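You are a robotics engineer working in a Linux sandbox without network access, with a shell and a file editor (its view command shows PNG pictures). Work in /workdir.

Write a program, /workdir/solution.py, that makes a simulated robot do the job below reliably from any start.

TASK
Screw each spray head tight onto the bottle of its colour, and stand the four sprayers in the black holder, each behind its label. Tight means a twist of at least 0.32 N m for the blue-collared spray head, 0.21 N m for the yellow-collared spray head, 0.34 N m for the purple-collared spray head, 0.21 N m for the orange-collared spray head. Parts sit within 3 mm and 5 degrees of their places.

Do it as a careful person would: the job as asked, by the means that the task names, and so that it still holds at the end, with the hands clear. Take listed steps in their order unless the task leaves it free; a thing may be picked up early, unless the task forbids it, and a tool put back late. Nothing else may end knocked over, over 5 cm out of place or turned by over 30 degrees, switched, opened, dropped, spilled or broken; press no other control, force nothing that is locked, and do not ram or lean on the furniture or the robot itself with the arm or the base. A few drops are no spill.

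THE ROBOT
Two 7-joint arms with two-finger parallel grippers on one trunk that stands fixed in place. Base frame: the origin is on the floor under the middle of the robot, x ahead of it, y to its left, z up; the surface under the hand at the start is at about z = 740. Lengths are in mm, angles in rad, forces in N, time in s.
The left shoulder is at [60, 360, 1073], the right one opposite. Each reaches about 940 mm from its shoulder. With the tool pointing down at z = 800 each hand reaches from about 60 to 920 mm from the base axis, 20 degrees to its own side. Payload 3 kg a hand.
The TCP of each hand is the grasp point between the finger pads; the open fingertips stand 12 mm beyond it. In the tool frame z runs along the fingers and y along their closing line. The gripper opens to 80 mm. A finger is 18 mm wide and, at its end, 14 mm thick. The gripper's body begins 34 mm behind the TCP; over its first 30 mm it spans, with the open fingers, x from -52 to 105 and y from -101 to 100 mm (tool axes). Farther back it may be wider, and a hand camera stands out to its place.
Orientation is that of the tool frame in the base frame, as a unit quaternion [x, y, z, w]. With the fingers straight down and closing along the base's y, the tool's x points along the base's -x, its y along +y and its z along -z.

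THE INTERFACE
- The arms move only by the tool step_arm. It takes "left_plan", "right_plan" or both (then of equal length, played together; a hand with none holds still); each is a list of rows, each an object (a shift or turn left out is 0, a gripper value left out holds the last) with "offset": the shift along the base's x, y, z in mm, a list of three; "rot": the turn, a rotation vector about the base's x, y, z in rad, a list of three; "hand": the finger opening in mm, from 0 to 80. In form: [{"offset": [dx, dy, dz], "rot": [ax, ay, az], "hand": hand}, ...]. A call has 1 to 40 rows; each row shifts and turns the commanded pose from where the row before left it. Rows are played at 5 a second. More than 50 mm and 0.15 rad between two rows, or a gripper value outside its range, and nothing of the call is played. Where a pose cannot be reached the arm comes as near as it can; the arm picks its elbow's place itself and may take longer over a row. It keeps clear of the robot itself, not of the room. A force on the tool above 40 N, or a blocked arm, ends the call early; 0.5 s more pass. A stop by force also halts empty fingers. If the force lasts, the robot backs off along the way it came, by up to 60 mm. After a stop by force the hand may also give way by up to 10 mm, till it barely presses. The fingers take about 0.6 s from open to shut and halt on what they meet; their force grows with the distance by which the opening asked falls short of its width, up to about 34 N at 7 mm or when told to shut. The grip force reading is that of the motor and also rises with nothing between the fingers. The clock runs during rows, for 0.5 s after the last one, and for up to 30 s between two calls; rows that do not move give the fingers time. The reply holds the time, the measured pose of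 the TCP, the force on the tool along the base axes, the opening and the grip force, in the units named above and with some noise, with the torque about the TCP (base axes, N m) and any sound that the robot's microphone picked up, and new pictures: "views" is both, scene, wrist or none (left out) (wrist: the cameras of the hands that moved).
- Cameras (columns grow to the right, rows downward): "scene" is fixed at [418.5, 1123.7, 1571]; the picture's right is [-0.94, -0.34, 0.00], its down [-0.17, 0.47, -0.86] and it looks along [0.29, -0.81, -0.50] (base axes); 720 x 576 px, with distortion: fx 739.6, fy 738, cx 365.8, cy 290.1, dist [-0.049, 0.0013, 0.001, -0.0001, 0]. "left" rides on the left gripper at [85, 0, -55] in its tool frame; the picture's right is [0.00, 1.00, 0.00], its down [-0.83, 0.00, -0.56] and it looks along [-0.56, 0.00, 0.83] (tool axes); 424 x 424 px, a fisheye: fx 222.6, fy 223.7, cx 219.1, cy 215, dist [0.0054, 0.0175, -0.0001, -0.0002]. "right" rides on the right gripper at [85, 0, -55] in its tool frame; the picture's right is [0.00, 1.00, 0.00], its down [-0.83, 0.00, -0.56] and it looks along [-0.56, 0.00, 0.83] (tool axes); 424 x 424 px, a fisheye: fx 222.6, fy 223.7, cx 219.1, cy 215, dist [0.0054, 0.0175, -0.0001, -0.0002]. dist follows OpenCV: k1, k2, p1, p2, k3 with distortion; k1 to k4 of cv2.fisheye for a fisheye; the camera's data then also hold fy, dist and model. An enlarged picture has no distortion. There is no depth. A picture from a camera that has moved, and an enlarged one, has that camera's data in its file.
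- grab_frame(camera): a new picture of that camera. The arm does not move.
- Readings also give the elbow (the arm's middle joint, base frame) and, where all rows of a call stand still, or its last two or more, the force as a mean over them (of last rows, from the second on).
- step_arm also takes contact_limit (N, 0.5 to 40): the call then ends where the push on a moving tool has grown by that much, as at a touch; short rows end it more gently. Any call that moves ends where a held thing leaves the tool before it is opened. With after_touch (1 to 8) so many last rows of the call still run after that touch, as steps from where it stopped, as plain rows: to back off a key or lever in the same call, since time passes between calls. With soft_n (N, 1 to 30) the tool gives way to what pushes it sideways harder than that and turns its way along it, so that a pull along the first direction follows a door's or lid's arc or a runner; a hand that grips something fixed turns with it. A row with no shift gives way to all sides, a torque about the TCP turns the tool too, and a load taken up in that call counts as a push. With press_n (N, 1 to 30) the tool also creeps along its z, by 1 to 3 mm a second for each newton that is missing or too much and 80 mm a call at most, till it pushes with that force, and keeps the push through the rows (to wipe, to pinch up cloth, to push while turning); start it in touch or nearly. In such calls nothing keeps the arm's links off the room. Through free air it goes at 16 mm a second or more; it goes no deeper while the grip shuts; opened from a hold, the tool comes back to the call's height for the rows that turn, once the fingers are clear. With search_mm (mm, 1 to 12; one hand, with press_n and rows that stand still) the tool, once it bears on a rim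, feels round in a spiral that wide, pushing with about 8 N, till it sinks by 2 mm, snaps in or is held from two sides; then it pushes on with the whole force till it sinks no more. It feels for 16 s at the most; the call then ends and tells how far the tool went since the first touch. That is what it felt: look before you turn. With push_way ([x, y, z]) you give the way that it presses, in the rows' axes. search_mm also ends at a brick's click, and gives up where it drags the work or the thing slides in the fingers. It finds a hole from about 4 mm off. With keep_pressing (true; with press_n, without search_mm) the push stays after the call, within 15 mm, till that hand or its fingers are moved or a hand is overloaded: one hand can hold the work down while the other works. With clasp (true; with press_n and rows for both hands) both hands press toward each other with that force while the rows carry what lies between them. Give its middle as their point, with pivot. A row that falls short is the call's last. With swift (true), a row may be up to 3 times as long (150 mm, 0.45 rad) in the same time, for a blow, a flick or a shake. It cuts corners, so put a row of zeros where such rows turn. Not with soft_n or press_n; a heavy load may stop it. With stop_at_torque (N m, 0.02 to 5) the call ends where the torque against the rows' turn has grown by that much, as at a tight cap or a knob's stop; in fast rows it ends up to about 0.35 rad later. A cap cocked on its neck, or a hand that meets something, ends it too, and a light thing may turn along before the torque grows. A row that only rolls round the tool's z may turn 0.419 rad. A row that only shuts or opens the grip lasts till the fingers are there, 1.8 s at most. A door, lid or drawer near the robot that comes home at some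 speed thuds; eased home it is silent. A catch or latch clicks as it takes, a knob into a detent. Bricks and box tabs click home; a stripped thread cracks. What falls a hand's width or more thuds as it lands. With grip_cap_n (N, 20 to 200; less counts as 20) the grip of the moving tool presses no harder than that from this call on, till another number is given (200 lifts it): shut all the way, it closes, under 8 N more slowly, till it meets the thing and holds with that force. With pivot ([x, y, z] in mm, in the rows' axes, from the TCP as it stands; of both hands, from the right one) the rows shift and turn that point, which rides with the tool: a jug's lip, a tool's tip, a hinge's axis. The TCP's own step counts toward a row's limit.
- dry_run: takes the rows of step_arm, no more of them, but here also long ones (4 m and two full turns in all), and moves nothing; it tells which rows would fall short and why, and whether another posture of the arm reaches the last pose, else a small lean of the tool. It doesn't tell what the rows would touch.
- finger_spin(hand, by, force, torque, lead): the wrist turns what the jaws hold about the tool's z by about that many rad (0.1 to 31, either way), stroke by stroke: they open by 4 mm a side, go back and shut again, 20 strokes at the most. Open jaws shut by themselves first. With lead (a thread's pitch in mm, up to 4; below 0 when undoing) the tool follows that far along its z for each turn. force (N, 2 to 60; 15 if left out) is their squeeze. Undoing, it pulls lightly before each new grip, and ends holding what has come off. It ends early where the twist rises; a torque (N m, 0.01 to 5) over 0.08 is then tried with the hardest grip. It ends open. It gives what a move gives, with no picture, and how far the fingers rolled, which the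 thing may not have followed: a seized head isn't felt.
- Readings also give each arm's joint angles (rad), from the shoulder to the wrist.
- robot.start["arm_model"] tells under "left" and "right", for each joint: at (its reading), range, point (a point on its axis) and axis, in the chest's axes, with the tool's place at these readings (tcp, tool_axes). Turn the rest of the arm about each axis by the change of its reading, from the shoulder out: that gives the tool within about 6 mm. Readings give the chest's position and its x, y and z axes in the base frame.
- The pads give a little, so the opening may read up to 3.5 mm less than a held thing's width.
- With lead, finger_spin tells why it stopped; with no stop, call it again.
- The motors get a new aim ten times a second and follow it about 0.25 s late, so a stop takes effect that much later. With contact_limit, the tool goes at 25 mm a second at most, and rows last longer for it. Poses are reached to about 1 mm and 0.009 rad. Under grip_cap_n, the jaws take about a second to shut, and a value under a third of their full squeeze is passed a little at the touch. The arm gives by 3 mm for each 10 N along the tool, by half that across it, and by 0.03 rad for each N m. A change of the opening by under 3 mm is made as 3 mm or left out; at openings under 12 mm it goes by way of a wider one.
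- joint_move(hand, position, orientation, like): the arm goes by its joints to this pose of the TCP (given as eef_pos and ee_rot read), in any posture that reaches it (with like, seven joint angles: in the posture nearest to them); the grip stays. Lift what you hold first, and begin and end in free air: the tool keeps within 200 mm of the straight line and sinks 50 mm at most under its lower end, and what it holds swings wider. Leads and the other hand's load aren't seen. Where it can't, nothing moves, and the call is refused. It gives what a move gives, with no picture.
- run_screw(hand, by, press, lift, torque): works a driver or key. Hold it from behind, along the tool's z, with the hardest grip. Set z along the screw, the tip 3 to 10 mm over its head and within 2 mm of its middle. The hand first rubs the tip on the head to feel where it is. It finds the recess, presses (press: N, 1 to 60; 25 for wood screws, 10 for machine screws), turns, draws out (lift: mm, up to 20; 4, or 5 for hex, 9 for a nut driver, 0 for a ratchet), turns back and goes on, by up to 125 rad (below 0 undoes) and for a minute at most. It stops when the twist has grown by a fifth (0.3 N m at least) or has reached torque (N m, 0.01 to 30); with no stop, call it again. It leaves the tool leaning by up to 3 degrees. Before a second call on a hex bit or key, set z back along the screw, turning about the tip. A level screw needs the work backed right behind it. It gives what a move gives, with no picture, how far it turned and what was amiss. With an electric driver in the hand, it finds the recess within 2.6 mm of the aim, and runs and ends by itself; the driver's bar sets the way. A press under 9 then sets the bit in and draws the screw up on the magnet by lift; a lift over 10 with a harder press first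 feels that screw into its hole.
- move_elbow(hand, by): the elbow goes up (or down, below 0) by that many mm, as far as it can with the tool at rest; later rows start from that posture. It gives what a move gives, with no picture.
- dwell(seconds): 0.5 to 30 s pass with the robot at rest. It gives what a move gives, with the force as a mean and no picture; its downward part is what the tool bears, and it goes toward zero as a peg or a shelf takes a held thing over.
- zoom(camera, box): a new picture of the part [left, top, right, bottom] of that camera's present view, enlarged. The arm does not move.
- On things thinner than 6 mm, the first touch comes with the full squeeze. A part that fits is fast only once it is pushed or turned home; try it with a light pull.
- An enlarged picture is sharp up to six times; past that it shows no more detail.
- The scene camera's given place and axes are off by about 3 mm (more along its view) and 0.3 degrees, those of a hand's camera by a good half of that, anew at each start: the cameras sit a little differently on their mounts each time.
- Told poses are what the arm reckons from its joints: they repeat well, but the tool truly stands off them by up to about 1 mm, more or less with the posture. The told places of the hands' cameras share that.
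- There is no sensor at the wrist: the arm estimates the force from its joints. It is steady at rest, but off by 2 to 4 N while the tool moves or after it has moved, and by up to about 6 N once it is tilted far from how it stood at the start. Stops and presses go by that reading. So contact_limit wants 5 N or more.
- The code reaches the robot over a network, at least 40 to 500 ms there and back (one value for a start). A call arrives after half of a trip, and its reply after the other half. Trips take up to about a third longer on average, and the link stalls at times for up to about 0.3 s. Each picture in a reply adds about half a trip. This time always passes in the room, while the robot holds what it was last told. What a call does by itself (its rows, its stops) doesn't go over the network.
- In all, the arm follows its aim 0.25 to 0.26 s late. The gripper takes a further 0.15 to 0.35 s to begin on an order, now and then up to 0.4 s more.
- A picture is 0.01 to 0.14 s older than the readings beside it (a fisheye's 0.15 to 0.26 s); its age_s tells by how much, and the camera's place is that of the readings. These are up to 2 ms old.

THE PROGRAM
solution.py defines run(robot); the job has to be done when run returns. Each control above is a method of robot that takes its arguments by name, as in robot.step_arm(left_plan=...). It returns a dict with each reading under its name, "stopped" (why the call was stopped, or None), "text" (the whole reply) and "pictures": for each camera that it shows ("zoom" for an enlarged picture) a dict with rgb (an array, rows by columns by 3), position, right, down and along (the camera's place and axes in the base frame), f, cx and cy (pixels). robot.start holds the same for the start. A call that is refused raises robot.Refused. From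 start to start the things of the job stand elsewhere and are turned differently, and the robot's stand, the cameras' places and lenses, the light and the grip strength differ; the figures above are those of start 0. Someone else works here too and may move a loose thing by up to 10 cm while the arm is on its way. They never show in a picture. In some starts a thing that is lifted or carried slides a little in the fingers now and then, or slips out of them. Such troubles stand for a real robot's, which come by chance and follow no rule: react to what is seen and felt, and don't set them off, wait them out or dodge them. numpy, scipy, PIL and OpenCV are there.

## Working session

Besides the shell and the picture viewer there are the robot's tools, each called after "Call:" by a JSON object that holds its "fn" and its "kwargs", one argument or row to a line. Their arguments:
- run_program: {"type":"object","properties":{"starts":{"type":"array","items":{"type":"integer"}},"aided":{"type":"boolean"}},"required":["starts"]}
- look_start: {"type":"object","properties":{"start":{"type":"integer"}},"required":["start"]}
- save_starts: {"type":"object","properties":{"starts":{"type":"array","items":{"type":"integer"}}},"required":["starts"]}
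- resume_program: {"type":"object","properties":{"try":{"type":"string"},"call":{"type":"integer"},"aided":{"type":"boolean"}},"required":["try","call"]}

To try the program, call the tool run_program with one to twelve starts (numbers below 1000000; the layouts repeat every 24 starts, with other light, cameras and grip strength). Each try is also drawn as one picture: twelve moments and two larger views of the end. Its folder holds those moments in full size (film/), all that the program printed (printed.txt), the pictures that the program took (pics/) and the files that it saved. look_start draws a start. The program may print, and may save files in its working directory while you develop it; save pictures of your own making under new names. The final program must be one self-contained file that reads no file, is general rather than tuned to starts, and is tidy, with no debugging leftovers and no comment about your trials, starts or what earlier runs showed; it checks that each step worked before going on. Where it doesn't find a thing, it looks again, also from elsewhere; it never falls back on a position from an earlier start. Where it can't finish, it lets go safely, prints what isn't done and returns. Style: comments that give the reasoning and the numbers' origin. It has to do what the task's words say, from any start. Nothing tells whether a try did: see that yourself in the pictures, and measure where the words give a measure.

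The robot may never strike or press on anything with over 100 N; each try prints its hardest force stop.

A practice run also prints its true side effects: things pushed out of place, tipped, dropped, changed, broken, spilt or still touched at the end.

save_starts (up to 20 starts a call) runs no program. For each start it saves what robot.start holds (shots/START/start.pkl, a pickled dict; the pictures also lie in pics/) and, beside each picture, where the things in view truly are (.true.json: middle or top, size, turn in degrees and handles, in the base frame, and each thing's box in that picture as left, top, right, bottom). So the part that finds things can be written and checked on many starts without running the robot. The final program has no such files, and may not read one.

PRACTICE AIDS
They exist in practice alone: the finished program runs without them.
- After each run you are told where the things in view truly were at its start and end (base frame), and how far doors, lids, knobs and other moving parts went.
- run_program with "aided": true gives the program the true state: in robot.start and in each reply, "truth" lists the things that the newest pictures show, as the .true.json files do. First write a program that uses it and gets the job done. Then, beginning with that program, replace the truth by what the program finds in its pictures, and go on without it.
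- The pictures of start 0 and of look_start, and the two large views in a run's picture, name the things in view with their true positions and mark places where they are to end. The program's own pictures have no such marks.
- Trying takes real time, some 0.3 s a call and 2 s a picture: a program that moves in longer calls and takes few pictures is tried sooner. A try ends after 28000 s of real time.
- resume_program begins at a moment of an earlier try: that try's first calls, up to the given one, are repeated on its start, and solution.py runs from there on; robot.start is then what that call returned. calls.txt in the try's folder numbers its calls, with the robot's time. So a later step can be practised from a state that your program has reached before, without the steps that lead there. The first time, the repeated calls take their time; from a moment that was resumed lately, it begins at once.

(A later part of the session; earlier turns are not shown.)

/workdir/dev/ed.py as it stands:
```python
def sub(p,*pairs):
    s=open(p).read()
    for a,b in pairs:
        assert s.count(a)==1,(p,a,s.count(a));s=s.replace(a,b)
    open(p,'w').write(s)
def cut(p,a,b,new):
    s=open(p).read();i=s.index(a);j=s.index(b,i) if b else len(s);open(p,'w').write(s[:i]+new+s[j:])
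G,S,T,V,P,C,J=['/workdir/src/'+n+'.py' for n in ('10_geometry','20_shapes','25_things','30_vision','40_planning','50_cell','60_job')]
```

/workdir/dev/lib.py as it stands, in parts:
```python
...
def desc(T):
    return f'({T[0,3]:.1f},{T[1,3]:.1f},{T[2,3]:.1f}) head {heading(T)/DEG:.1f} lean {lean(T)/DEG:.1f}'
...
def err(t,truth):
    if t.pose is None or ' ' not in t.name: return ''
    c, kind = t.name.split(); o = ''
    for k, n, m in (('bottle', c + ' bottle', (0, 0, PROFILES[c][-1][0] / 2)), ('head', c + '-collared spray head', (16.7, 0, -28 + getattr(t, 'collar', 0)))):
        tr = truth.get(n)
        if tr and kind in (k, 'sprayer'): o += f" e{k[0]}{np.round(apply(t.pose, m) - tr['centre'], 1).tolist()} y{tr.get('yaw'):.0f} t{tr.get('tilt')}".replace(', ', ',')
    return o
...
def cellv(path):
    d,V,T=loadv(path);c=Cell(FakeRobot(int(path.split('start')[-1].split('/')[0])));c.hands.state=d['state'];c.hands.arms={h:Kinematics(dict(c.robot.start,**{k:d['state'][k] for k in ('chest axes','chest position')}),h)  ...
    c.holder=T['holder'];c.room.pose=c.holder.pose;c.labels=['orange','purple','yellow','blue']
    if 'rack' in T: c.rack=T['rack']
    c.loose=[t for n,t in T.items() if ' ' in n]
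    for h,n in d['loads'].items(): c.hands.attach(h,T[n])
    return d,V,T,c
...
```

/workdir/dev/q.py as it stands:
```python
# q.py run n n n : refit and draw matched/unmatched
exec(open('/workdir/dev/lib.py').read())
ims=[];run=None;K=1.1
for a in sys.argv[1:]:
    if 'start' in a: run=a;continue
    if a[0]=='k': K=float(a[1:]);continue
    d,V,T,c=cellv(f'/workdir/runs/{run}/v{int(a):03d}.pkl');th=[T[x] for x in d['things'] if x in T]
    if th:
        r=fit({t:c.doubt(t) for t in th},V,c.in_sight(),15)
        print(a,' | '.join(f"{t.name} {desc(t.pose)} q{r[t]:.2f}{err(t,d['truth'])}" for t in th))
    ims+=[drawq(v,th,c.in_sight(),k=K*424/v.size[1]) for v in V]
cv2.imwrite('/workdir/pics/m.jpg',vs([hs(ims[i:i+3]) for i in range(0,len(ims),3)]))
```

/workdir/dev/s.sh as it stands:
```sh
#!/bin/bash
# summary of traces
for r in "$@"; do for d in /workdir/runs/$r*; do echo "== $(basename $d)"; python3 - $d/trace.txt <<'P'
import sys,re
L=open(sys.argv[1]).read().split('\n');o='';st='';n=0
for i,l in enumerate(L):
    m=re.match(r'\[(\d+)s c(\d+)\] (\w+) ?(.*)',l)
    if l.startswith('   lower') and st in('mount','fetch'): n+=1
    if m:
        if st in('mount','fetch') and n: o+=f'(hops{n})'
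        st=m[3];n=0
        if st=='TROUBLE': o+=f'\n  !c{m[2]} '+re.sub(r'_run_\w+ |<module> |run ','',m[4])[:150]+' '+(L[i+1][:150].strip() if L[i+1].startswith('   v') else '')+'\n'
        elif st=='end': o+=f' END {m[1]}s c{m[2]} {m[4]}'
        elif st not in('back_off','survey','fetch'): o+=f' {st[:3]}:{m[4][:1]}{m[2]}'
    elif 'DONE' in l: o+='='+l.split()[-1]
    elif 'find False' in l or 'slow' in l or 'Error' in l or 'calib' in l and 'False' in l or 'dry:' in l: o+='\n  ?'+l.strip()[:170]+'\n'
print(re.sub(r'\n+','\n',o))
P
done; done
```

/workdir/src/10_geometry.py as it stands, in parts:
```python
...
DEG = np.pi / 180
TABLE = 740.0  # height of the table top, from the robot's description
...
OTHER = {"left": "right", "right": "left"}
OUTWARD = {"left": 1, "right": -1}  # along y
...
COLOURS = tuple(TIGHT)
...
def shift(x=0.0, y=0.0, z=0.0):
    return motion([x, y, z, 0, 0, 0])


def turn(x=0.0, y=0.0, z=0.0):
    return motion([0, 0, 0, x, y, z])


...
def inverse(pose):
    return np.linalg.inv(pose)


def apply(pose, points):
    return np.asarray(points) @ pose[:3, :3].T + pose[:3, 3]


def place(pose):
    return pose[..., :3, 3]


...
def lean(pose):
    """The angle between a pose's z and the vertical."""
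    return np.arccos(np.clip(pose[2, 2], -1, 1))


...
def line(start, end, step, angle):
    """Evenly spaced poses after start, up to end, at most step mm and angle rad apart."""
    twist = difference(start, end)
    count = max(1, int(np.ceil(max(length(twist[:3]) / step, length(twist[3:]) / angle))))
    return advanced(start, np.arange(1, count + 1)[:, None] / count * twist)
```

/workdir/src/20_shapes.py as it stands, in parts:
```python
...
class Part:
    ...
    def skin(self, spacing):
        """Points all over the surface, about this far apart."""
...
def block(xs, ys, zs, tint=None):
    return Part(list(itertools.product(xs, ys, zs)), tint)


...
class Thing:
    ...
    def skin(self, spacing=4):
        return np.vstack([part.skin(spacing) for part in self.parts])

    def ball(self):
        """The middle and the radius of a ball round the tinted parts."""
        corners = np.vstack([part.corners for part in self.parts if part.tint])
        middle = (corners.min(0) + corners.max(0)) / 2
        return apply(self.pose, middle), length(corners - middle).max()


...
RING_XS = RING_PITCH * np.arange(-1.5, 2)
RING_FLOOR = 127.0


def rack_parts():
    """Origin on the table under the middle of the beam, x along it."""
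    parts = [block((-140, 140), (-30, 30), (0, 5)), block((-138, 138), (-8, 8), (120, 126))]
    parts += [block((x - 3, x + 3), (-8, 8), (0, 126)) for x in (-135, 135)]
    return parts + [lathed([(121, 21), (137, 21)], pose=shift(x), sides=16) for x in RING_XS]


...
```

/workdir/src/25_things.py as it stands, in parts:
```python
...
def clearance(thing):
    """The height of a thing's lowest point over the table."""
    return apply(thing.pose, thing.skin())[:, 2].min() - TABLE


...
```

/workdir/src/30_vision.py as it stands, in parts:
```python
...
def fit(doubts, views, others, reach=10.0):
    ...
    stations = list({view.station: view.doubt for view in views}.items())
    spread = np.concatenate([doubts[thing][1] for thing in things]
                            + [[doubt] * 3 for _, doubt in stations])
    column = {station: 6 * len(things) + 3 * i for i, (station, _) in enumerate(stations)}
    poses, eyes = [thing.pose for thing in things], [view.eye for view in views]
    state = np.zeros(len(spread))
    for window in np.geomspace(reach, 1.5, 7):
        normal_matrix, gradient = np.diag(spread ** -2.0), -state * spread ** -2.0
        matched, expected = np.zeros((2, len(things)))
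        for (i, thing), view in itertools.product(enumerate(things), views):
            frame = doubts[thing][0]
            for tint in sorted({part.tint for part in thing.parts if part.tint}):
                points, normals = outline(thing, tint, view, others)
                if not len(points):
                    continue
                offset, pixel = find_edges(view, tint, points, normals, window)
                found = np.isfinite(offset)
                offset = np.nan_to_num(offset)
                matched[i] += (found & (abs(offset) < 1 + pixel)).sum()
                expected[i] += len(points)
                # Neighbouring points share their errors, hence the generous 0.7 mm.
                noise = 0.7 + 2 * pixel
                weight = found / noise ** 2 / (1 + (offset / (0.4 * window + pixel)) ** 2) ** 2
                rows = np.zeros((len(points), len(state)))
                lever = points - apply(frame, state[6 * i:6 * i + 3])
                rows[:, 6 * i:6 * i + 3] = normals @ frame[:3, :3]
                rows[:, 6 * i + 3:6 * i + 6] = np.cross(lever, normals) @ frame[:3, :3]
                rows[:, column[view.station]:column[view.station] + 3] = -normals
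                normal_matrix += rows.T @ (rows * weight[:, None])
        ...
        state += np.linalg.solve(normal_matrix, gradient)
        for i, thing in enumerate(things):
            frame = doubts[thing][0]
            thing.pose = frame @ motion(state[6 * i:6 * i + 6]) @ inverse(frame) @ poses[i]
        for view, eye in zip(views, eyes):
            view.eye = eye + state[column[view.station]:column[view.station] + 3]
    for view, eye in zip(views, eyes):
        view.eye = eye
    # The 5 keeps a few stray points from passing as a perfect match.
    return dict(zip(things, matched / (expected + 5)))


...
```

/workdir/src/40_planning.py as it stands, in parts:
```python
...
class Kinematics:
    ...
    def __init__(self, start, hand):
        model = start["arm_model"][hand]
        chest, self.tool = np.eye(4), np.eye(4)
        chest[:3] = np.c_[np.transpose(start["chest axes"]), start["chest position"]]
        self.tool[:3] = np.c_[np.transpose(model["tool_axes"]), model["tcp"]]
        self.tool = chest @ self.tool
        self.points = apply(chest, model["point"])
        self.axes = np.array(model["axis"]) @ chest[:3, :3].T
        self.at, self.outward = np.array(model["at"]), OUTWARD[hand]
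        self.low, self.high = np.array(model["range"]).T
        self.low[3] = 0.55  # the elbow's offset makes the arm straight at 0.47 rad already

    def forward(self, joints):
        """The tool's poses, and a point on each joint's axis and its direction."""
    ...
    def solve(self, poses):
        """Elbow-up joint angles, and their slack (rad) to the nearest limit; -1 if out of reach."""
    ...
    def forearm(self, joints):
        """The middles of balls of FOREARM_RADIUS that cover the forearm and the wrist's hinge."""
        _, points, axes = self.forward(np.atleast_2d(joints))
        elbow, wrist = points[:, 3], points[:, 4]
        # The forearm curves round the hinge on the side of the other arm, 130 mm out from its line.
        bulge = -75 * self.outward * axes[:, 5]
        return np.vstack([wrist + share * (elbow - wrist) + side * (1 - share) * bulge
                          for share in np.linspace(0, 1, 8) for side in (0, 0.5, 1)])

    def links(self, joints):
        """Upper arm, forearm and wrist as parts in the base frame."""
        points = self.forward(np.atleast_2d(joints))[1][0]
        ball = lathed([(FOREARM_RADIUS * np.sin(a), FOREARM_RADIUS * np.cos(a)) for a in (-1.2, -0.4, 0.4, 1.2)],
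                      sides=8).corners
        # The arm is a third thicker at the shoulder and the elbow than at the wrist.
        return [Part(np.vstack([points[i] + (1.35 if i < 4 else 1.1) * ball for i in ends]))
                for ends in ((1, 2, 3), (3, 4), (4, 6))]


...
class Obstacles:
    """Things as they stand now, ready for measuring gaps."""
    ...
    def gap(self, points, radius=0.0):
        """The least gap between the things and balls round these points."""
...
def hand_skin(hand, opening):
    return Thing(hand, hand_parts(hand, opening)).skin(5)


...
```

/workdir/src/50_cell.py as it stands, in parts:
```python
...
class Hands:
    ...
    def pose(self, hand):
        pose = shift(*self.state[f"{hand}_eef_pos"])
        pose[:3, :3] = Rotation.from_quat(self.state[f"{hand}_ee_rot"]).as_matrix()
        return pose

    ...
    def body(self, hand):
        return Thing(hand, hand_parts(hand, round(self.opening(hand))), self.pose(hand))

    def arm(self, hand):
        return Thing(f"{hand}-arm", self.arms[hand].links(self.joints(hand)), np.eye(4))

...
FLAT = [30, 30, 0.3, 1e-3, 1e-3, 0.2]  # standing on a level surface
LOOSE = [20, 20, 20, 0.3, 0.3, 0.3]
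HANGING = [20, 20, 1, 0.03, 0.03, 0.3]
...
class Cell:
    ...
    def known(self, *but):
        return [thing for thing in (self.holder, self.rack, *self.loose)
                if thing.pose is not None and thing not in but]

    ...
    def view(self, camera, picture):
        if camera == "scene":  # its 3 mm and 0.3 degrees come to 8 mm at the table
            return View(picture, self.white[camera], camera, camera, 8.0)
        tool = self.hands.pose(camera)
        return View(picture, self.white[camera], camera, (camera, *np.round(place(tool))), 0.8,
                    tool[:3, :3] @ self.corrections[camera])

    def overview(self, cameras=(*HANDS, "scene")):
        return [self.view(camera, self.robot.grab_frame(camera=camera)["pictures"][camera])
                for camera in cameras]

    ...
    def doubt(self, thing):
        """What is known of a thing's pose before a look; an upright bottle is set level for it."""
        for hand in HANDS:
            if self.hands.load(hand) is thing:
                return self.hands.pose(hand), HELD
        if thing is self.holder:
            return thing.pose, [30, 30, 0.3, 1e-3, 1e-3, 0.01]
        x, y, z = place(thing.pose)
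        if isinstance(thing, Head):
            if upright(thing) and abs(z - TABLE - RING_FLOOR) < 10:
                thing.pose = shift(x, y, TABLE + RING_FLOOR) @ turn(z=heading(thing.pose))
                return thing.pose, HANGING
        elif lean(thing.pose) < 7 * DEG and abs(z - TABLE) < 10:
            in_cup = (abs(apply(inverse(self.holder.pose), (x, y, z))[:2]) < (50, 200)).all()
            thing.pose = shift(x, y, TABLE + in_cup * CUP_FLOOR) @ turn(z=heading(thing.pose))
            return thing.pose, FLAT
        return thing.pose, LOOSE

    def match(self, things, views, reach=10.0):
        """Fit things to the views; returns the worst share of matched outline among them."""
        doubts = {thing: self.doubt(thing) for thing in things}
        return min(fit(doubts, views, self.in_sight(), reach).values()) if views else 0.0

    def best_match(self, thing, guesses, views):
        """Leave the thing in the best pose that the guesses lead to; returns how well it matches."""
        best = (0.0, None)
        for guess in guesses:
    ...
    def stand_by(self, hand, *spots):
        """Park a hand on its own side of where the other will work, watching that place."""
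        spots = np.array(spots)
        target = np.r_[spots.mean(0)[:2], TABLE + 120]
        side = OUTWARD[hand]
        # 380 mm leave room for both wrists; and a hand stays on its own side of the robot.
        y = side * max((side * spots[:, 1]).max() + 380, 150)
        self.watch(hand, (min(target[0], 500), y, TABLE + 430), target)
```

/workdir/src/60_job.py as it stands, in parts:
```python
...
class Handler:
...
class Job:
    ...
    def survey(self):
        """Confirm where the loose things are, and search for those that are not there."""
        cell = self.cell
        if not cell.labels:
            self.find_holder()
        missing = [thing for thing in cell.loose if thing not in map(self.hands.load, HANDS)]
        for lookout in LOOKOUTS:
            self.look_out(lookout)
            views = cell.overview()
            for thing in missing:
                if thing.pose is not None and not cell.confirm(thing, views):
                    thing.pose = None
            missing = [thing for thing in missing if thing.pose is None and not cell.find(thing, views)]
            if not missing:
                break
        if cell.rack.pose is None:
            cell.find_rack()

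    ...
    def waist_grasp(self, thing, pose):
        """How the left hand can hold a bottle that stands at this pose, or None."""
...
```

Call:
{"fn": "run_program", "kwargs": {
  "starts": [10,11,21,1,12,2,8],
  "aided": true
}}

```text
start 10: the program ran to its end; ended at 608 s after 355 calls; force stops 0; side effects: washed blue is still touched; picture: runs/026_start10/film.png
truly, at the start (base frame, mm): blue bottle middle [715.0, 301.0, 809.0], turned 3.0 degrees; yellow bottle middle [590.0, 85.0, 811.0], turned 177.0 degrees; purple bottle middle [941.0, 257.0, 809.0], turned -58.0 degrees; orange bottle middle [542.0, 234.0, 811.0], turned -94.0 degrees; blue-collared spray head middle [813.0, -285.0, 839.0], turned -90.0 degrees; yellow-collared spray head middle [616.0, -214.0, 764.0], turned -73.0 degrees; purple-collared spray head middle [673.0, -285.0, 839.0], turned -90.0 degrees; orange-collared spray head middle [743.0, -285.0, 839.0], turned -90.0 degrees; purple trigger middle [673.0, -257.0, 885.0], turned to -0.0 degrees (shut 0.0, open 20.0); orange trigger middle [743.0, -257.0, 885.0], turned to -0.0 degrees (shut 0.0, open 20.0); blue trigger middle [813.0, -257.0, 885.0], turned to -0.0 degrees (shut 0.0, open 20.0); yellow trigger middle [565.0, -200.0, 755.0], turned to -0.0 degrees (shut 0.0, open 20.0)
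truly, at the end (base frame, mm): blue bottle middle [716.0, 301.0, 822.0], turned 2.0 degrees; yellow bottle middle [768.0, 63.0, 815.0], turned -93.0 degrees; purple bottle middle [941.0, 257.0, 809.0], turned -58.0 degrees; orange bottle middle [767.0, -137.0, 815.0], turned -118.0 degrees; blue-collared spray head middle [813.0, -285.0, 839.0], turned -90.0 degrees; yellow-collared spray head middle [785.0, 63.0, 846.0], turned -179.0 degrees; purple-collared spray head middle [673.0, -285.0, 839.0], turned -90.0 degrees; orange-collared spray head middle [784.0, -137.0, 846.0], turned 180.0 degrees; yellow trigger middle [813.0, 64.0, 892.0], turned to -0.0 degrees (shut 0.0, open 20.0); purple trigger middle [673.0, -257.0, 885.0], turned to -0.0 degrees (shut 0.0, open 20.0); folded teal t-shirt middle [567.0, 628.0, 788.0], turned -90.0 degrees; folded teal t-shirt middle [566.0, 623.0, 769.0], turned -89.0 degrees; folded teal t-shirt middle [562.0, 628.0, 750.0], turned -91.0 degrees; blue trigger middle [813.0, -257.0, 885.0], turned to -0.0 degrees (shut 0.0, open 20.0); orange trigger middle [812.0, -138.0, 892.0], turned to -0.0 degrees (shut 0.0, open 20.0)
truly, parts that move: purple trigger turns from 0 (shut) to 20 (open) degrees: -0 at the start, -0 to -0 on the way, -0 at the end; orange trigger turns from 0 (shut) to 20 (open) degrees: -0 at the start, -0 to -0 on the way, -0 at the end; blue trigger turns from 0 (shut) to 20 (open) degrees: -0 at the start, -0 to -0 on the way, -0 at the end; yellow trigger turns from 0 (shut) to 20 (open) degrees: -0 at the start, -0 to -0 on the way, -0 at the end
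CRASH

start 11: the program ran to its end; ended at 1157 s after 665 calls; force stops 0; side effects: none; picture: runs/026_start11/film.png
truly, at the start (base frame, mm): blue bottle middle [708.0, 310.0, 809.0], turned -88.0 degrees; yellow bottle middle [592.0, 108.0, 811.0], turned 147.0 degrees; purple bottle middle [864.0, 323.0, 809.0], turned -93.0 degrees; orange bottle middle [580.0, 239.0, 811.0], turned -148.0 degrees; blue-collared spray head middle [813.0, -285.0, 839.0], turned -90.0 degrees; yellow-collared spray head middle [594.0, -229.0, 761.0], turned 61.0 degrees; purple-collared spray head middle [673.0, -285.0, 839.0], turned -90.0 degrees; orange-collared spray head middle [743.0, -285.0, 839.0], turned -90.0 degrees; purple trigger middle [673.0, -257.0, 885.0], turned to -0.0 degrees (shut 0.0, open 20.0); orange trigger middle [743.0, -257.0, 885.0], turned to -0.0 degrees (shut 0.0, open 20.0); blue trigger middle [813.0, -257.0, 885.0], turned to -0.0 degrees (shut 0.0, open 20.0); yellow trigger middle [620.0, -276.0, 756.0], turned to -0.0 degrees (shut 0.0, open 20.0); folded teal t-shirt middle [568.0, 628.0, 788.0], turned -90.0 degrees; folded teal t-shirt middle [567.0, 623.0, 769.0], turned -89.0 degrees
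truly, at the end (base frame, mm): blue bottle middle [767.0, 163.0, 813.0], turned -115.0 degrees; yellow bottle middle [767.0, 62.0, 815.0], turned -134.0 degrees; purple bottle middle [768.0, -36.0, 813.0], turned -132.0 degrees; orange bottle middle [768.0, -138.0, 815.0], turned -176.0 degrees; blue-collared spray head middle [784.0, 163.0, 843.0], turned 180.0 degrees; yellow-collared spray head middle [784.0, 62.0, 846.0], turned -179.0 degrees; purple-collared spray head middle [785.0, -36.0, 843.0], turned -180.0 degrees; orange-collared spray head middle [785.0, -139.0, 846.0], turned 180.0 degrees; orange trigger middle [813.0, -139.0, 892.0], turned to -0.0 degrees (shut 0.0, open 20.0); blue trigger middle [813.0, 163.0, 889.0], turned to -0.0 degrees (shut 0.0, open 20.0); yellow trigger middle [813.0, 62.0, 892.0], turned to -0.0 degrees (shut 0.0, open 20.0); purple trigger middle [813.0, -36.0, 889.0], turned to -0.0 degrees (shut 0.0, open 20.0)
truly, parts that move: purple trigger turns from 0 (shut) to 20 (open) degrees: -0 at the start, -0 to -0 on the way, -0 at the end; orange trigger turns from 0 (shut) to 20 (open) degrees: -0 at the start, -0 to -0 on the way, -0 at the end; blue trigger turns from 0 (shut) to 20 (open) degrees: -0 at the start, -0 to -0 on the way, -0 at the end; yellow trigger turns from 0 (shut) to 20 (open) degrees: -0 at the start, -0 to -0 on the way, -0 at the end
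Looking again: the left hand has no room at the yellow sprayer

start 21: the program ran to its end; ended at 1572 s after 731 calls; force stops 0; side effects: none; picture: runs/026_start21/film.png
truly, at the start (base frame, mm): blue bottle middle [706.0, 297.0, 809.0], turned -87.0 degrees; yellow bottle middle [548.0, 164.0, 811.0], turned -119.0 degrees; purple bottle middle [904.0, 252.0, 809.0], turned -89.0 degrees; orange bottle middle [543.0, 298.0, 811.0], turned -64.0 degrees; blue-collared spray head middle [813.0, -285.0, 839.0], turned -90.0 degrees; yellow-collared spray head middle [571.0, -266.0, 771.0], turned 17.0 degrees; purple-collared spray head middle [673.0, -285.0, 839.0], turned -90.0 degrees; orange-collared spray head middle [743.0, -285.0, 839.0], turned -90.0 degrees; purple trigger middle [673.0, -257.0, 885.0], turned to -0.0 degrees (shut 0.0, open 20.0); orange trigger middle [743.0, -257.0, 885.0], turned to -0.0 degrees (shut 0.0, open 20.0); blue trigger middle [813.0, -257.0, 885.0], turned to -0.0 degrees (shut 0.0, open 20.0); yellow trigger middle [558.0, -317.0, 757.0], turned to -0.0 degrees (shut 0.0, open 20.0)
truly, at the end (base frame, mm): blue bottle middle [768.0, 162.0, 813.0], turned -121.0 degrees; yellow bottle middle [767.0, 62.0, 815.0], turned -30.0 degrees; purple bottle middle [768.0, -37.0, 813.0], turned -135.0 degrees; orange bottle middle [767.0, -137.0, 815.0], turned -106.0 degrees; blue-collared spray head middle [785.0, 162.0, 843.0], turned 179.0 degrees; yellow-collared spray head middle [784.0, 62.0, 846.0], turned -179.0 degrees; purple-collared spray head middle [785.0, -37.0, 843.0], turned -180.0 degrees; orange-collared spray head middle [784.0, -137.0, 846.0], turned 180.0 degrees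; orange trigger middle [812.0, -138.0, 892.0], turned to -0.0 degrees (shut 0.0, open 20.0); blue trigger middle [813.0, 161.0, 889.0], turned to -0.0 degrees (shut 0.0, open 20.0); yellow trigger middle [813.0, 63.0, 892.0], turned to -0.0 degrees (shut 0.0, open 20.0); purple trigger middle [813.0, -37.0, 889.0], turned to -0.0 degrees (shut 0.0, open 20.0)
truly, parts that move: purple trigger turns from 0 (shut) to 20 (open) degrees: -0 at the start, -0 to -0 on the way, -0 at the end; orange trigger turns from 0 (shut) to 20 (open) degrees: -0 at the start, -0 to -0 on the way, -0 at the end; blue trigger turns from 0 (shut) to 20 (open) degrees: -0 at the start, -0 to -0 on the way, -0 at the end; yellow trigger turns from 0 (shut) to 20 (open) degrees: -0 at the start, -0 to -0 on the way, -0 at the end
Looking again: the left hand finds no way to [ 520.  172. 1153.]
Looking again: the left hand finds no way to [648. 170. 858.]
Looking again: the purple bottle is not where it was

start 1: the program ran to its end; ended at 1217 s after 703 calls; force stops 0; side effects: none; picture: runs/026_start1/film.png
truly, at the start (base frame, mm): blue bottle middle [650.0, 69.0, 809.0], turned -92.0 degrees; yellow bottle middle [549.0, -109.0, 811.0], turned -110.0 degrees; purple bottle middle [845.0, -19.0, 809.0], turned -108.0 degrees; orange bottle middle [524.0, 35.0, 811.0], turned -85.0 degrees; blue-collared spray head middle [767.0, -467.0, 760.0], turned -65.0 degrees; yellow-collared spray head middle [553.0, -535.0, 839.0], turned -90.0 degrees; purple-collared spray head middle [623.0, -535.0, 839.0], turned -90.0 degrees; orange-collared spray head middle [693.0, -535.0, 839.0], turned -90.0 degrees; yellow trigger middle [553.0, -507.0,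 885.0], turned to -0.0 degrees (shut 0.0, open 20.0); price ticket middle [543.0, -885.0, 767.0], turned -90.0 degrees
truly, at the end (base frame, mm): blue bottle middle [719.0, -88.0, 813.0], turned -10.0 degrees; yellow bottle middle [719.0, -187.0, 815.0], turned -127.0 degrees; purple bottle middle [719.0, -287.0, 813.0], turned -153.0 degrees; orange bottle middle [718.0, -388.0, 815.0], turned -123.0 degrees; blue-collared spray head middle [736.0, -88.0, 843.0], turned -180.0 degrees; yellow-collared spray head middle [736.0, -187.0, 846.0], turned -180.0 degrees; purple-collared spray head middle [736.0, -287.0, 843.0], turned -180.0 degrees; orange-collared spray head middle [735.0, -388.0, 846.0], turned 180.0 degrees; orange trigger middle [763.0, -388.0, 892.0], turned to -0.0 degrees (shut 0.0, open 20.0); blue trigger middle [764.0, -88.0, 889.0], turned to -0.0 degrees (shut 0.0, open 20.0); yellow trigger middle [764.0, -187.0, 892.0], turned to -0.0 degrees (shut 0.0, open 20.0); purple trigger middle [765.0, -287.0, 889.0], turned to -0.0 degrees (shut 0.0, open 20.0)
truly, parts that move: yellow trigger turns from 0 (shut) to 20 (open) degrees: -0 at the start, -0 to -0 on the way, -0 at the end; purple trigger turns from 0 (shut) to 20 (open) degrees: -0 at the start, -0 to -0 on the way, -0 at the end; orange trigger turns from 0 (shut) to 20 (open) degrees: -0 at the start, -0 to -0 on the way, -0 at the end; blue trigger turns from 0 (shut) to 20 (open) degrees: -0 at the start, -0 to -0 on the way, -0 at the end
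Looking again: the blue bottle is not where it was

start 12: the program ran to its end; ended at 950 s after 492 calls; force stops 0; side effects: none; picture: runs/026_start12/film.png
truly, at the start (base frame, mm): blue bottle middle [605.0, -6.0, 809.0], turned -176.0 degrees; yellow bottle middle [528.0, -214.0, 811.0], turned -109.0 degrees; purple bottle middle [836.0, -39.0, 809.0], turned -74.0 degrees; orange bottle middle [476.0, 8.0, 811.0], turned -94.0 degrees; blue-collared spray head middle [732.0, -579.0, 764.0], turned 146.0 degrees; yellow-collared spray head middle [503.0, -585.0, 839.0], turned -90.0 degrees; purple-collared spray head middle [573.0, -585.0, 839.0], turned -90.0 degrees; orange-collared spray head middle [643.0, -585.0, 839.0], turned -90.0 degrees; yellow trigger middle [503.0, -557.0, 885.0], turned to -0.0 degrees (shut 0.0, open 20.0); purple trigger middle [573.0, -557.0, 885.0], turned to -0.0 degrees (shut 0.0, open 20.0); orange trigger middle [643.0, -557.0, 885.0], turned to -0.0 degrees (shut 0.0, open 20.0)
truly, at the end (base frame, mm): blue bottle middle [605.0, -6.0, 809.0], turned -176.0 degrees; yellow bottle middle [669.0, -237.0, 815.0], turned 60.0 degrees; purple bottle middle [668.0, -338.0, 813.0], turned -133.0 degrees; orange bottle middle [668.0, -439.0, 815.0], turned -97.0 degrees; blue-collared spray head middle [732.0, -579.0, 764.0], turned 146.0 degrees; yellow-collared spray head middle [686.0, -238.0, 846.0], turned 180.0 degrees; purple-collared spray head middle [685.0, -338.0, 843.0], turned -180.0 degrees; orange-collared spray head middle [685.0, -439.0, 846.0], turned 180.0 degrees; orange trigger middle [713.0, -439.0, 892.0], turned to -0.0 degrees (shut 0.0, open 20.0); yellow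 trigger middle [714.0, -238.0, 892.0], turned to -0.0 degrees (shut 0.0, open 20.0); purple trigger middle [713.0, -338.0, 889.0], turned to -0.0 degrees (shut 0.0, open 20.0); blue trigger middle [781.0, -557.0, 755.0], turned to -0.0 degrees (shut 0.0, open 20.0)
truly, parts that move: yellow trigger turns from 0 (shut) to 20 (open) degrees: -0 at the start, -0 to -0 on the way, -0 at the end; purple trigger turns from 0 (shut) to 20 (open) degrees: -0 at the start, -0 to -0 on the way, -0 at the end; orange trigger turns from 0 (shut) to 20 (open) degrees: -0 at the start, -0 to -0 on the way, -0 at the end; blue trigger turns from 0 (shut) to 20 (open) degrees: -0 at the start, -0 to -0 on the way, -0 at the end
Looking again: the yellow head slipped out of the right hand
Looking again: none of the remaining things is found and within reach
Looking again: none of the remaining things is found and within reach

start 2: the program ran to its end; ended at 336 s after 167 calls; force stops 0; side effects: washed blue head is still touched; picture: runs/026_start2/film.png
truly, at the start (base frame, mm): blue bottle middle [612.0, 102.0, 809.0], turned -108.0 degrees; yellow bottle middle [503.0, -117.0, 811.0], turned -83.0 degrees; purple bottle middle [835.0, 56.0, 809.0], turned -72.0 degrees; orange bottle middle [428.0, 51.0, 811.0], turned -95.0 degrees; blue-collared spray head middle [713.0, -485.0, 839.0], turned -90.0 degrees; yellow-collared spray head middle [503.0, -485.0, 839.0], turned -90.0 degrees; purple-collared spray head middle [574.0, -451.0, 766.0], turned 91.0 degrees; orange-collared spray head middle [643.0, -485.0, 839.0], turned -90.0 degrees; yellow trigger middle [503.0, -457.0, 885.0], turned to -0.0 degrees (shut 0.0, open 20.0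); orange trigger middle [643.0, -457.0, 885.0], turned to -0.0 degrees (shut 0.0, open 20.0); blue trigger middle [713.0, -457.0, 885.0], turned to -0.0 degrees (shut 0.0, open 20.0)
truly, at the end (base frame, mm): blue bottle middle [439.0, -312.0, 810.0], turned -61.0 degrees; yellow bottle middle [503.0, -117.0, 811.0], turned -83.0 degrees; purple bottle middle [835.0, 56.0, 809.0], turned -72.0 degrees; orange bottle middle [428.0, 51.0, 811.0], turned -95.0 degrees; blue-collared spray head middle [445.0, -328.0, 839.0], turned 111.0 degrees; yellow-collared spray head middle [503.0, -485.0, 839.0], turned -90.0 degrees; purple-collared spray head middle [574.0, -451.0, 766.0], turned 91.0 degrees; orange-collared spray head middle [643.0, -485.0, 839.0], turned -90.0 degrees; blue trigger middle [455.0, -354.0, 885.0], turned to -0.0 degrees (shut 0.0, open 20.0); yellow trigger middle [503.0, -457.0, 885.0], turned to -0.0 degrees (shut 0.0, open 20.0); orange trigger middle [643.0, -457.0, 885.0], turned to -0.0 degrees (shut 0.0, open 20.0); purple trigger middle [620.0, -480.0, 760.0], turned to -0.0 degrees (shut 0.0, open 20.0)
truly, parts that move: yellow trigger turns from 0 (shut) to 20 (open) degrees: -0 at the start, -0 to -0 on the way, -0 at the end; orange trigger turns from 0 (shut) to 20 (open) degrees: -0 at the start, -0 to -0 on the way, -0 at the end; blue trigger turns from 0 (shut) to 20 (open) degrees: -0 at the start, -0 to -0 on the way, -0 at the end; purple trigger turns from 0 (shut) to 20 (open) degrees: -0 at the start, -0 to -0 on the way, -0 at the end
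Looking again: the yellow head is not where it was
Looking again: the yellow head is not where it was
Looking again: the yellow head is not where it was

start 8: the program ran to its end; ended at 763 s after 367 calls; force stops 0; side effects: washed purple head is still touched; picture: runs/026_start8/film.png
truly, at the start (base frame, mm): blue bottle middle [715.0, 387.0, 809.0], turned -83.0 degrees; yellow bottle middle [611.0, 142.0, 811.0], turned 51.0 degrees; purple bottle middle [919.0, 300.0, 809.0], turned -45.0 degrees; orange bottle middle [582.0, 324.0, 811.0], turned 146.0 degrees; blue-collared spray head middle [853.0, -166.0, 766.0], turned -142.0 degrees; yellow-collared spray head middle [603.0, -185.0, 839.0], turned -90.0 degrees; purple-collared spray head middle [673.0, -185.0, 839.0], turned -90.0 degrees; orange-collared spray head middle [743.0, -185.0, 839.0], turned -90.0 degrees; purple trigger middle [673.0, -157.0, 885.0], turned to -0.0 degrees (shut 0.0, open 20.0); yellow trigger middle [603.0, -157.0, 885.0], turned to -0.0 degrees (shut 0.0, open 20.0); orange trigger middle [743.0, -157.0, 885.0], turned to -0.0 degrees (shut 0.0, open 20.0); blue trigger middle [848.0, -112.0, 760.0], turned to -0.0 degrees (shut 0.0, open 20.0)
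truly, at the end (base frame, mm): blue bottle middle [715.0, 387.0, 809.0], turned -83.0 degrees; yellow bottle middle [768.0, 162.0, 815.0], turned 49.0 degrees; purple bottle middle [541.0, 117.0, 810.0], turned 90.0 degrees; orange bottle middle [582.0, 324.0, 811.0], turned 146.0 degrees; blue-collared spray head middle [853.0, -166.0, 766.0], turned -142.0 degrees; yellow-collared spray head middle [785.0, 162.0, 846.0], turned -180.0 degrees; purple-collared spray head middle [550.0, 102.0, 839.0], turned 120.0 degrees; orange-collared spray head middle [743.0, -185.0, 839.0], turned -90.0 degrees; purple trigger middle [564.0, 77.0, 885.0], turned to -0.0 degrees (shut 0.0, open 20.0); yellow trigger middle [814.0, 163.0, 892.0], turned to -0.0 degrees (shut 0.0, open 20.0); orange trigger middle [743.0, -157.0, 885.0], turned to -0.0 degrees (shut 0.0, open 20.0); blue trigger middle [848.0, -112.0, 760.0], turned to -0.0 degrees (shut 0.0, open 20.0)
truly, parts that move: purple trigger turns from 0 (shut) to 20 (open) degrees: -0 at the start, -0 to -0 on the way, -0 at the end; yellow trigger turns from 0 (shut) to 20 (open) degrees: -0 at the start, -0 to -0 on the way, -0 at the end; orange trigger turns from 0 (shut) to 20 (open) degrees: -0 at the start, -0 to -0 on the way, -0 at the end; blue trigger turns from 0 (shut) to 20 (open) degrees: -0 at the start, -0 to -0 on the way, -0 at the end
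Looking again: the left hand finds no way to [614. 177. 858.]
Looking again: the left hand finds no way to [570. 165. 858.]
Looking again: the left hand finds no way to [570. 165. 858.]
```

```bash
cd /workdir && dev/s.sh 026 | cut -c1-260; tail -12 runs/026_start10/trace.txt | cut -c1-160; grep -h unwind runs/026_start1/trace.txt | head -5
```

```text
== 026_start1

  ?slow next_colour 8s
 sta:y33 mou:y52(hops1) scr:y79 she:y131=0.97 sta:b170
  !c179 the blue bottle is not where it was < stand_for_work transfer take close_in measure v24 c179 l blue bottle (646.3,68.0,-0.0) a-128 l0.0 q0.04 eb[-35.8,45.0,0.7] y-92 t0
 sta:b190 mou:b208(hops2) scr:b258 she:b337=1.54 she:b369=1.29 sta:o398 mou:o417(hops2) scr:o449 she:o506=0.90 sta:p544 mou:p566(hops1) scr:p594 she:p649=2.38 she:p678=1.49 END 1216s c703 real 1260s cpu 87s
== 026_start10
 sta:y32 mou:y32(hops2) scr:y85 she:y166=0.24 sta:o205 mou:o223(hops1) scr:o250 she:o307=1.22 sta:b344
  ?ValueError: zero-size array to reduction operation minimum which has no identity
 END 608s c355 real 630s cpu 50s
== 026_start11

  ?slow next_colour 9s
 sta:y32 mou:y50(hops2) scr:y99
  !c99 the left hand has no room at the yellow sprayer < make screw 
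 sta:y110 scr:y130 she:y206=0.74 sta:o245 mou:o264(hops1) scr:o289 she:o343=0.68 sta:b379 mou:b398(hops2) scr:b429 she:b484=0.86 sta:p522 mou:p542(hops1) scr:p570 she:p625=0.83 END 1156s c665 real 1179s cpu 71s
== 026_start12
 sta:y32 mou:y51
  !c63 the yellow head slipped out of the right hand < mount fetch lift_out move follow play 
 sta:y75 mou:y75(hops1) scr:y104 she:y162=0.78 sta:p198 mou:p219(hops3) scr:p257 she:p315=0.85 sta:o352 mou:o371(hops1) scr:o396 she:o448=0.98
  !c486 none of the remaining things is found and within reach < run 
  !c489 none of the remaining things is found and within reach < run 
  !c492 none of the remaining things is found and within reach < run 
 END 937s c492 real 979s cpu 77s
== 026_start2
 sta:y32 mou:y32
  !c41 the yellow head is not where it was < mount fetch take close_in measure v9 c41 r yellow head (502.7,-502.6,127.2) a90 l0.1 q0.60 eh[-0.4,-0.9,0.2] y-90 t0
 sta:y48 mou:y48
  !c55 the yellow head is not where it was < mount fetch take close_in measure v10 c55 r yellow head (502.7,-502.6,127.2) a90 l0.1 q0.61 eh[-0.4,-0.9,0.2] y-90 t0
 sta:y62 mou:y62
  !c69 the yellow head is not where it was < mount fetch take close_in measure v11 c69 r yellow head (502.7,-502.6,127.2) a90 l0.1 q0.61 eh[-0.4,-0.9,0.2] y-90 t0
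 sta:b76 mou:b96(hops1) scr:b125
  !c167 the left hand finds no way to [ 476. -268.  858.] < make screw close_in travel 
 END 336s c167 real 471s cpu 156s
== 026_start21

  ?slow next_colour 9s
 sta:y32 mou:y51
  ?dry: left hand would fall short: row 8 (row 8: the arm would meet the other arm; short by 12.0 mm and 0.0 rad; no clear posture reaches the last pose from here)
  ?dry: left hand would fall short: row 7 (row 7: the arm would meet the other arm; short by 12.0 mm and 0.0 rad; no clear posture reaches the last pose from here)
  ?dry: left hand would fall short: row 8 (row 8: the arm would meet the other arm; short by 12.0 mm and 0.0 rad; no clear posture reaches the last pose from here)
  ?dry: left hand would fall short: row 7 (row 7: the arm would meet the other arm; short by 12.0 mm and 0.0 rad; no clear posture reaches the last pose from here)
  ?dry: left hand would fall short: row 8 (row 8: the arm would meet the other arm; short by 12.0 mm and 0.0 rad; no clear posture reaches the last pose from here)
  ?dry: left hand would fall short: row 7 (row 7: the arm would meet the other arm; short by 12.0 mm and 0.0 rad; no clear posture reaches the last pose from here)
  !c57 the left hand finds no way to [ 520.  172. 1153.] < mount fetch transfer stand_by watch travel 
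 sta:y67 mou:y67
  ?slow travel 13s
(hops2) scr:y117
  !c177 the left hand finds no way to [648. 170. 858.] < make screw close_in travel 
 sta:y186 scr:y205 she:y256=0.84 sta:o294 mou:o312(hops1) scr:o337 she:o393=0.86 sta:b429 mou:b448(hops1) scr:b475 she:b528=1.24 sta:p568
  !c576 the purple bottle is not where it was < stand_for_work transfer take close_in measure v68 c576 l purple bottle (901.2,249.8,-0.1) a-3 l0.0 q0.05 eb[28.2,46.8,0.7] y-89 t0
 sta:p588 mou:p608(hops1) scr:p636 she:p691=0.80 END 1570s c731 real 1624s cpu 281s
== 026_start8

  ?slow next_colour 8s
 sta:y32 mou:y50(hops1) scr:y76
  !c120 the left hand finds no way to [614. 177. 858.] < make screw close_in travel 
 sta:y129 scr:y129 she:y191=0.56 sta:p229 mou:p249(hops3) scr:p288
  !c329 the left hand finds no way to [570. 165. 858.] < make screw close_in travel 
 sta:p338 scr:p338
  !c349 the left hand finds no way to [570. 165. 858.] < make screw close_in travel 
 sta:p358 scr:p358
  !c367 the left hand finds no way to [570. 166. 858.] < make screw close_in travel 
 END 763s c367 real 1197s cpu 489s
                         [70, 70, 0, 50, 0, 0, 0], 10, 100)
  File "solution.py", line 942, in detour
    if cell in cells or path[-1] is path[-2] or not self.workable(path):
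                                                    ~~~~~~~~~~~~~^^^^^^
  File "solution.py", line 920, in workable
    return (slack[1:].min() > -1 and overrun.max() < overrun[0] + 0.1
            ~~~~~~~~~~~~~^^
    return umr_minimum(a, axis, None, out, keepdims, initial, where)
ValueError: zero-size array to reduction operation minimum which has no identity

[608s c355] end real 630s cpu 50s
   unwind r [549.0,-470.6,365.8] w80.1 F[0.3,-2.1,0.1] [-0.8, -0.1, 0.6, 2.1, 0.0, 1.3, -0.1] [-0.2, -0.1, 0.0, 2.1, -0.0, 1.3, -0.1]
   unwind r [519.0,-429.2,414.8] w40.3 F[-0.4,-0.2,1.2] [0.4, -0.4, -0.6, 2.2, 0.2, 1.2, -1.6] [-0.3, -0.3, 0.0, 2.2, 0.4, 1.3, -1.8]
   unwind r [531.6,-437.4,408.2] w39.5 F[-0.8,0.0,1.9] [0.3, -0.3, -0.5, 2.2, 0.2, 1.2, -1.5] [-0.3, -0.3, -0.0, 2.2, 0.4, 1.2, -1.7]
   unwind l [549.0,205.8,408.4] w40.3 F[-1.4,1.7,0.2] [1.0, -0.4, -0.7, 2.3, -0.0, 0.9, -0.7] [0.2, -0.3, 0.0, 2.3, 0.3, 0.9, -1.0]
   unwind l [514.8,50.0,422.7] w55.7 F[-1.4,0.7,-1.0] [-0.4, -0.3, 0.8, 2.1, 0.7, 1.0, -1.3] [0.3, -0.2, 0.2, 2.2, 0.6, 0.9, -1.2]
```

```bash
cd /workdir && rm -f pics/m.jpg; python3 dev/q.py 026_start2 9; grep -E "rack|blue head" runs/026_start12/trace.txt | cut -c1-150; grep -h rack runs/026*/trace.txt | cut -c1-70;  python3 - <<'E'
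exec(open('/workdir/dev/lib.py').read())
for n in (9,20,30,38,42,44):
    d,V,T,c=cellv(f'runs/026_start12/v{n:03d}.pkl');h=T['blue head'];print(n,desc(h.pose),err(h,d['truth']),round(clearance(h),1),[(t.name,place(inverse(c.holder.pose)@t.pose)[:2].round().tolist()) for t in c.loose if t.name=='orange sprayer'])
E
```

```text
9 yellow head (503.6,-501.9,867.0) head 90.2 lean 0.3 q0.60 eh[0.4,-0.4,-0.1] y-90 t0
   v5 c20 find True blue head (737.9,-547.2,16.1) a-35 l100.7 q0.00 eh[4.1,-0.4,-3.1] y146 t101
   rack (608.9,-603.1,0.0) a0 l0.0 holder (664.6,-287.5,-0.1) a0 l0.0 ['orange', 'purple', 'yellow', 'blue']
   rack (656.6,-552.0,0.0) a0 l0.0 holder (712.0,-238.7,-0.3) a0 l0.0 
   rack (707.4,-301.9,0.0) a0 l0.0 holder (768.3,11.9,-0.2) a-0 l0.0 [
   rack (709.2,-302.3,0.0) a0 l0.0 holder (766.7,13.3,-0.1) a0 l0.0 ['
   rack (608.9,-603.1,0.0) a0 l0.0 holder (664.6,-287.5,-0.1) a0 l0.0 
   rack (608.3,-502.4,0.0) a0 l0.0 holder (663.7,-189.1,-0.2) a0 l0.0 
   rack (709.6,-302.4,0.0) a-0 l0.0 holder (766.7,10.3,-0.2) a0 l0.0 [
   rack (708.0,-202.0,0.0) a0 l0.0 holder (766.4,110.2,-0.1) a0 l0.0 [
9 (737.9,-547.2,756.1) head -34.6 lean 100.7  eh[4.1,-0.4,-3.1] y146 t101 -3.2 []
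20 (737.9,-547.2,756.1) head -34.6 lean 100.7  eh[4.1,-0.4,-3.1] y146 t101 -3.2 []
30 (740.3,-549.1,750.7) head -33.4 lean 100.7  eh[7.1,-2.3,-8.0] y146 t101 -8.6 []
38 (740.3,-549.1,750.7) head -33.4 lean 100.7  eh[7.1,-2.3,-8.0] y146 t101 -8.6 []
42 (740.3,-549.1,750.7) head -33.4 lean 100.7  eh[7.1,-2.3,-8.0] y146 t101 -8.6 []
44 (740.3,-549.1,750.7) head -33.4 lean 100.7  eh[7.1,-2.3,-8.0] y146 t101 -8.6 []
```

View /workdir/pics/m.jpg

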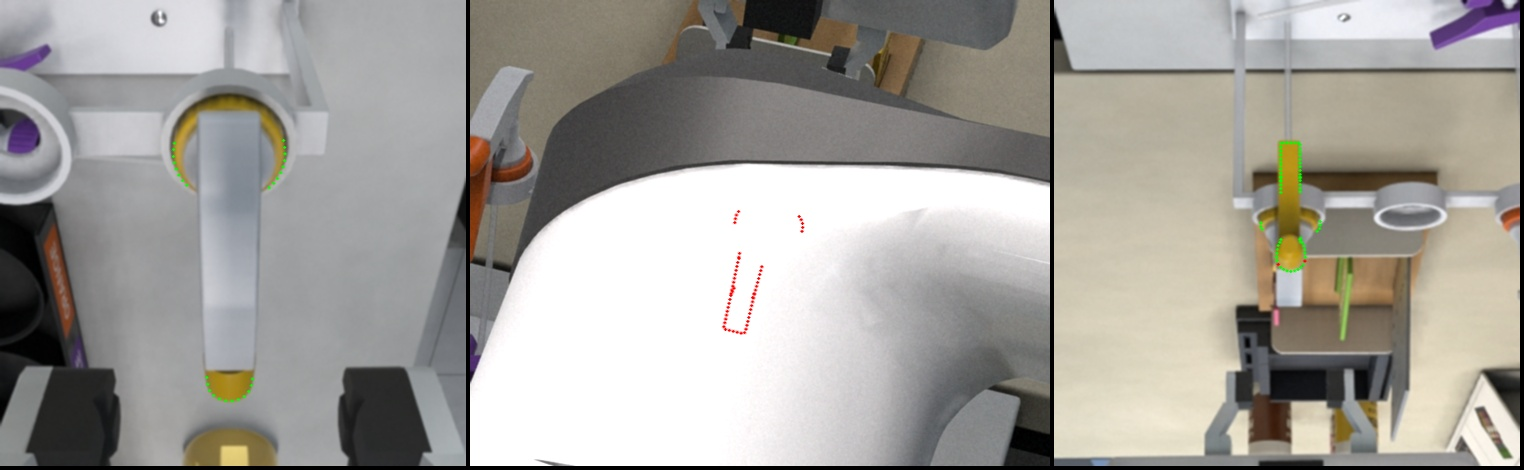

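```bash
cd /workdir && python3 - <<'E'
exec(open('dev/ed.py').read())
sub(P,('''        return (slack[1:].min() > -1 and overrun''','''        return ((slack[1:] > -1).all() and overrun'''),
('''        points = self.forward(np.atleast_2d(joints))[1][0]
''','''        _, (points,), (axes,) = self.forward(np.atleast_2d(joints))
        points[5] += self.bulge * axes[5]
'''),("for ends in ((1, 2, 3), (3, 4), (4, 6))]","for ends in ((1, 2, 3), (3, 4, 5), (4, 6))]"),
('''        # The forearm curves round the hinge on the side of the other arm, 130 mm out from its line.
        bulge = -75 * self.outward * axes[:, 5]
''',''),("side * (1 - share) * bulge\n","side * (1 - share) * self.bulge * axes[:, 5]\n"),
('''        self.at, self.outward = np.array(model["at"]), OUTWARD[hand]''','''        self.at = np.array(model["at"])'''),
('''arm straight at 0.47 rad already
''','''arm straight at 0.47 rad already
        self.bulge = -75 * OUTWARD[hand]  # the forearm curves round the inner side of the wrist's hinge
'''))
sub(V,('''        matched, expected = np.zeros((2, len(things)))
''','''        matched, expected = np.zeros((2, len(things), 2))
'''),
('''                matched[i] += (found & (abs(offset) < 1 + pixel)).sum()
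                expected[i] += len(points)
''','''                tallies = np.array([1, view.camera != "scene"])
                matched[i] += tallies * (found & (abs(offset) < 1 + pixel)).sum()
                expected[i] += tallies * len(points)
'''),
('''    # The 5 keeps a few stray points from passing as a perfect match.
    return dict(zip(things, matched / (expected + 5)))''','''    # The scene camera, often blocked by something unknown, counts only where it helps. The 5 and 10
    # keep a few stray points from passing as a perfect match.
    return dict(zip(things, (matched / (expected + (5, 10))).max(1)))'''))
sub(C,('''            return thing.pose, FLAT
        return thing.pose, LOOSE
''','''            return thing.pose, FLAT
        # What lies rests on the table or on the rack's foot, which fixes its distance from a camera.
        points, ground = apply(thing.pose, thing.skin()), TABLE
        if self.rack.pose is not None:
            ground += RACK_FOOT[2] * (abs(apply(inverse(self.rack.pose), points)) < RACK_FOOT - 2)[:, :2].all(1)
        afloat = (points[:, 2] - ground).min()
        if abs(afloat) < 12 and lean(thing.pose) > 70 * DEG:
            thing.pose = shift(z=-afloat) @ thing.pose
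            return shift(*thing.ball()[0]), LYING
        return thing.pose, LOOSE
'''),('''LOOSE = [20''','''LYING = [20, 20, 0.3, 0.1, 0.1, 0.3]
LOOSE = [20'''),
('''        """What is known of a thing's pose before a look; an upright bottle is set level for it."""''','''        """Settle a thing on what bears it; returns what is known of its pose before a look."""'''),
('''        y = side * max((side * spots[:, 1]).max() + 380, 150)''','''        busy = np.r_[spots[:, 1], place(self.hands.pose(OTHER[hand]))[1]]
        y = side * max((side * busy).max() + 380, 150)'''))
sub(S,('''RING_FLOOR = 127.0
''','''RING_FLOOR = 127.0
RACK_FOOT = np.array([140, 30, 5])  # half its length, half its width, and its height
'''),('''    parts = [block((-140, 140), (-30, 30), (0, 5)), block''','''    parts = [block(*zip(RACK_FOOT * (-1, -1, 0), RACK_FOOT)), block'''))
sub(J,('''            views = cell.overview()
            for thing in missing:''','''            views = cell.overview()
            if not self.sprayers:
                cell.match([cell.holder], views)
            for thing in missing:'''))
E
cat > /tmp/b.py <<'E'
exec(open('/workdir/dev/lib.py').read())
import re
def jobv(path):
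    d,V,T,c=cellv(path);j=Job(c.robot);j.cell=c;j.hands=c.hands;j.handler=Handler(c)
    for col in COLOURS:
        if col+' sprayer' in T: j.sprayers[col]=T[col+' sprayer']
        else: j.heads[col]=T.get(col+' head',j.heads[col]);j.bottles[col]=T.get(col+' bottle',j.bottles[col])
    return d,V,T,j
def before(run,c):
    v=[int(m[1]) for l in open(f'/workdir/runs/{run}/trace.txt') if (m:=re.match(r'   v(\d+) c(\d+)',l)) and int(m[2])<=c][-1]
    return jobv(f'/workdir/runs/{run}/v{v:03d}.pkl')
E
tail -n +2 /tmp/b.py >> dev/lib.py; cat > /tmp/b.py <<'E'
exec(open('/workdir/dev/lib.py').read())
for r,cc in (('026_start8',120),('026_start8',329),('026_start2',167),('026_start21',177)):
    d,V,T,j=before(r,cc);s=T[d['things'][0]];c=j.cell
    d['state']['right_eef_pos'][2]-=60
    foot=shift(*place(s.pose))@turn(z=-90*DEG);w=j.waist_grasp(s,foot);arm=j.hands.arms['left']
    for b in (0,60):
        G=foot@w.pose@shift(z=-b);q,sl=arm.solve(G)
        print(r,b,G[:3,2],q[0].round(1),sl,[(t.name,round(Obstacles([t]).gap(arm.forearm(q),55)),round(Obstacles([t]).gap(apply(G,hand_skin('left',80))))) for t in c.known()+[c.room,j.hands.body('right')] if min(Obstacles([t]).gap(arm.forearm(q),55),Obstacles([t]).gap(apply(G,hand_skin('left',80))))<15])
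E
python3 /tmp/b.py
```

```text
026_start8 0 [-0.71 -0.6  -0.37] [ 0.1  0.9  0.1  1.5  0.7  1.7 -2.6] [0.86] [('yellow sprayer', 40, 8), ('right', -13, 4)]
026_start8 60 [-0.71 -0.6  -0.37] [ 0.   0.9  0.1  1.3  0.7  1.8 -2.5] [0.78] [('holder', 40, 7), ('orange bottle', 40, 14)]
026_start8 0 [-0.46 -0.8  -0.37] [ 0.1  0.7  0.1  1.9  1.   1.4 -2.6] [1.03] [('purple sprayer', 40, 7), ('right', -12, 2)]
026_start8 60 [-0.46 -0.8  -0.37] [ 0.   0.7  0.   1.8  1.   1.5 -2.6] [1.05] [('orange bottle', 40, 15)]
026_start2 0 [-0.6  -0.71 -0.37] [ 0.7  1.1  0.3  1.2  1.2  1.1 -2.2] [0.64] [('blue sprayer', 40, 7), ('right', 10, 3)]
026_start2 60 [-0.6  -0.71 -0.37] [ 0.6  1.   0.2  1.3  1.1  1.2 -2.2] [0.72] [('yellow bottle', 40, 11)]Traceback (most recent call last):
  File "/tmp/b.py", line 7, in <module>
    G=foot@w.pose@shift(z=-b);q,sl=arm.solve(G)
           ^^^^^^
AttributeError: 'NoneType' object has no attribute 'pose'
```

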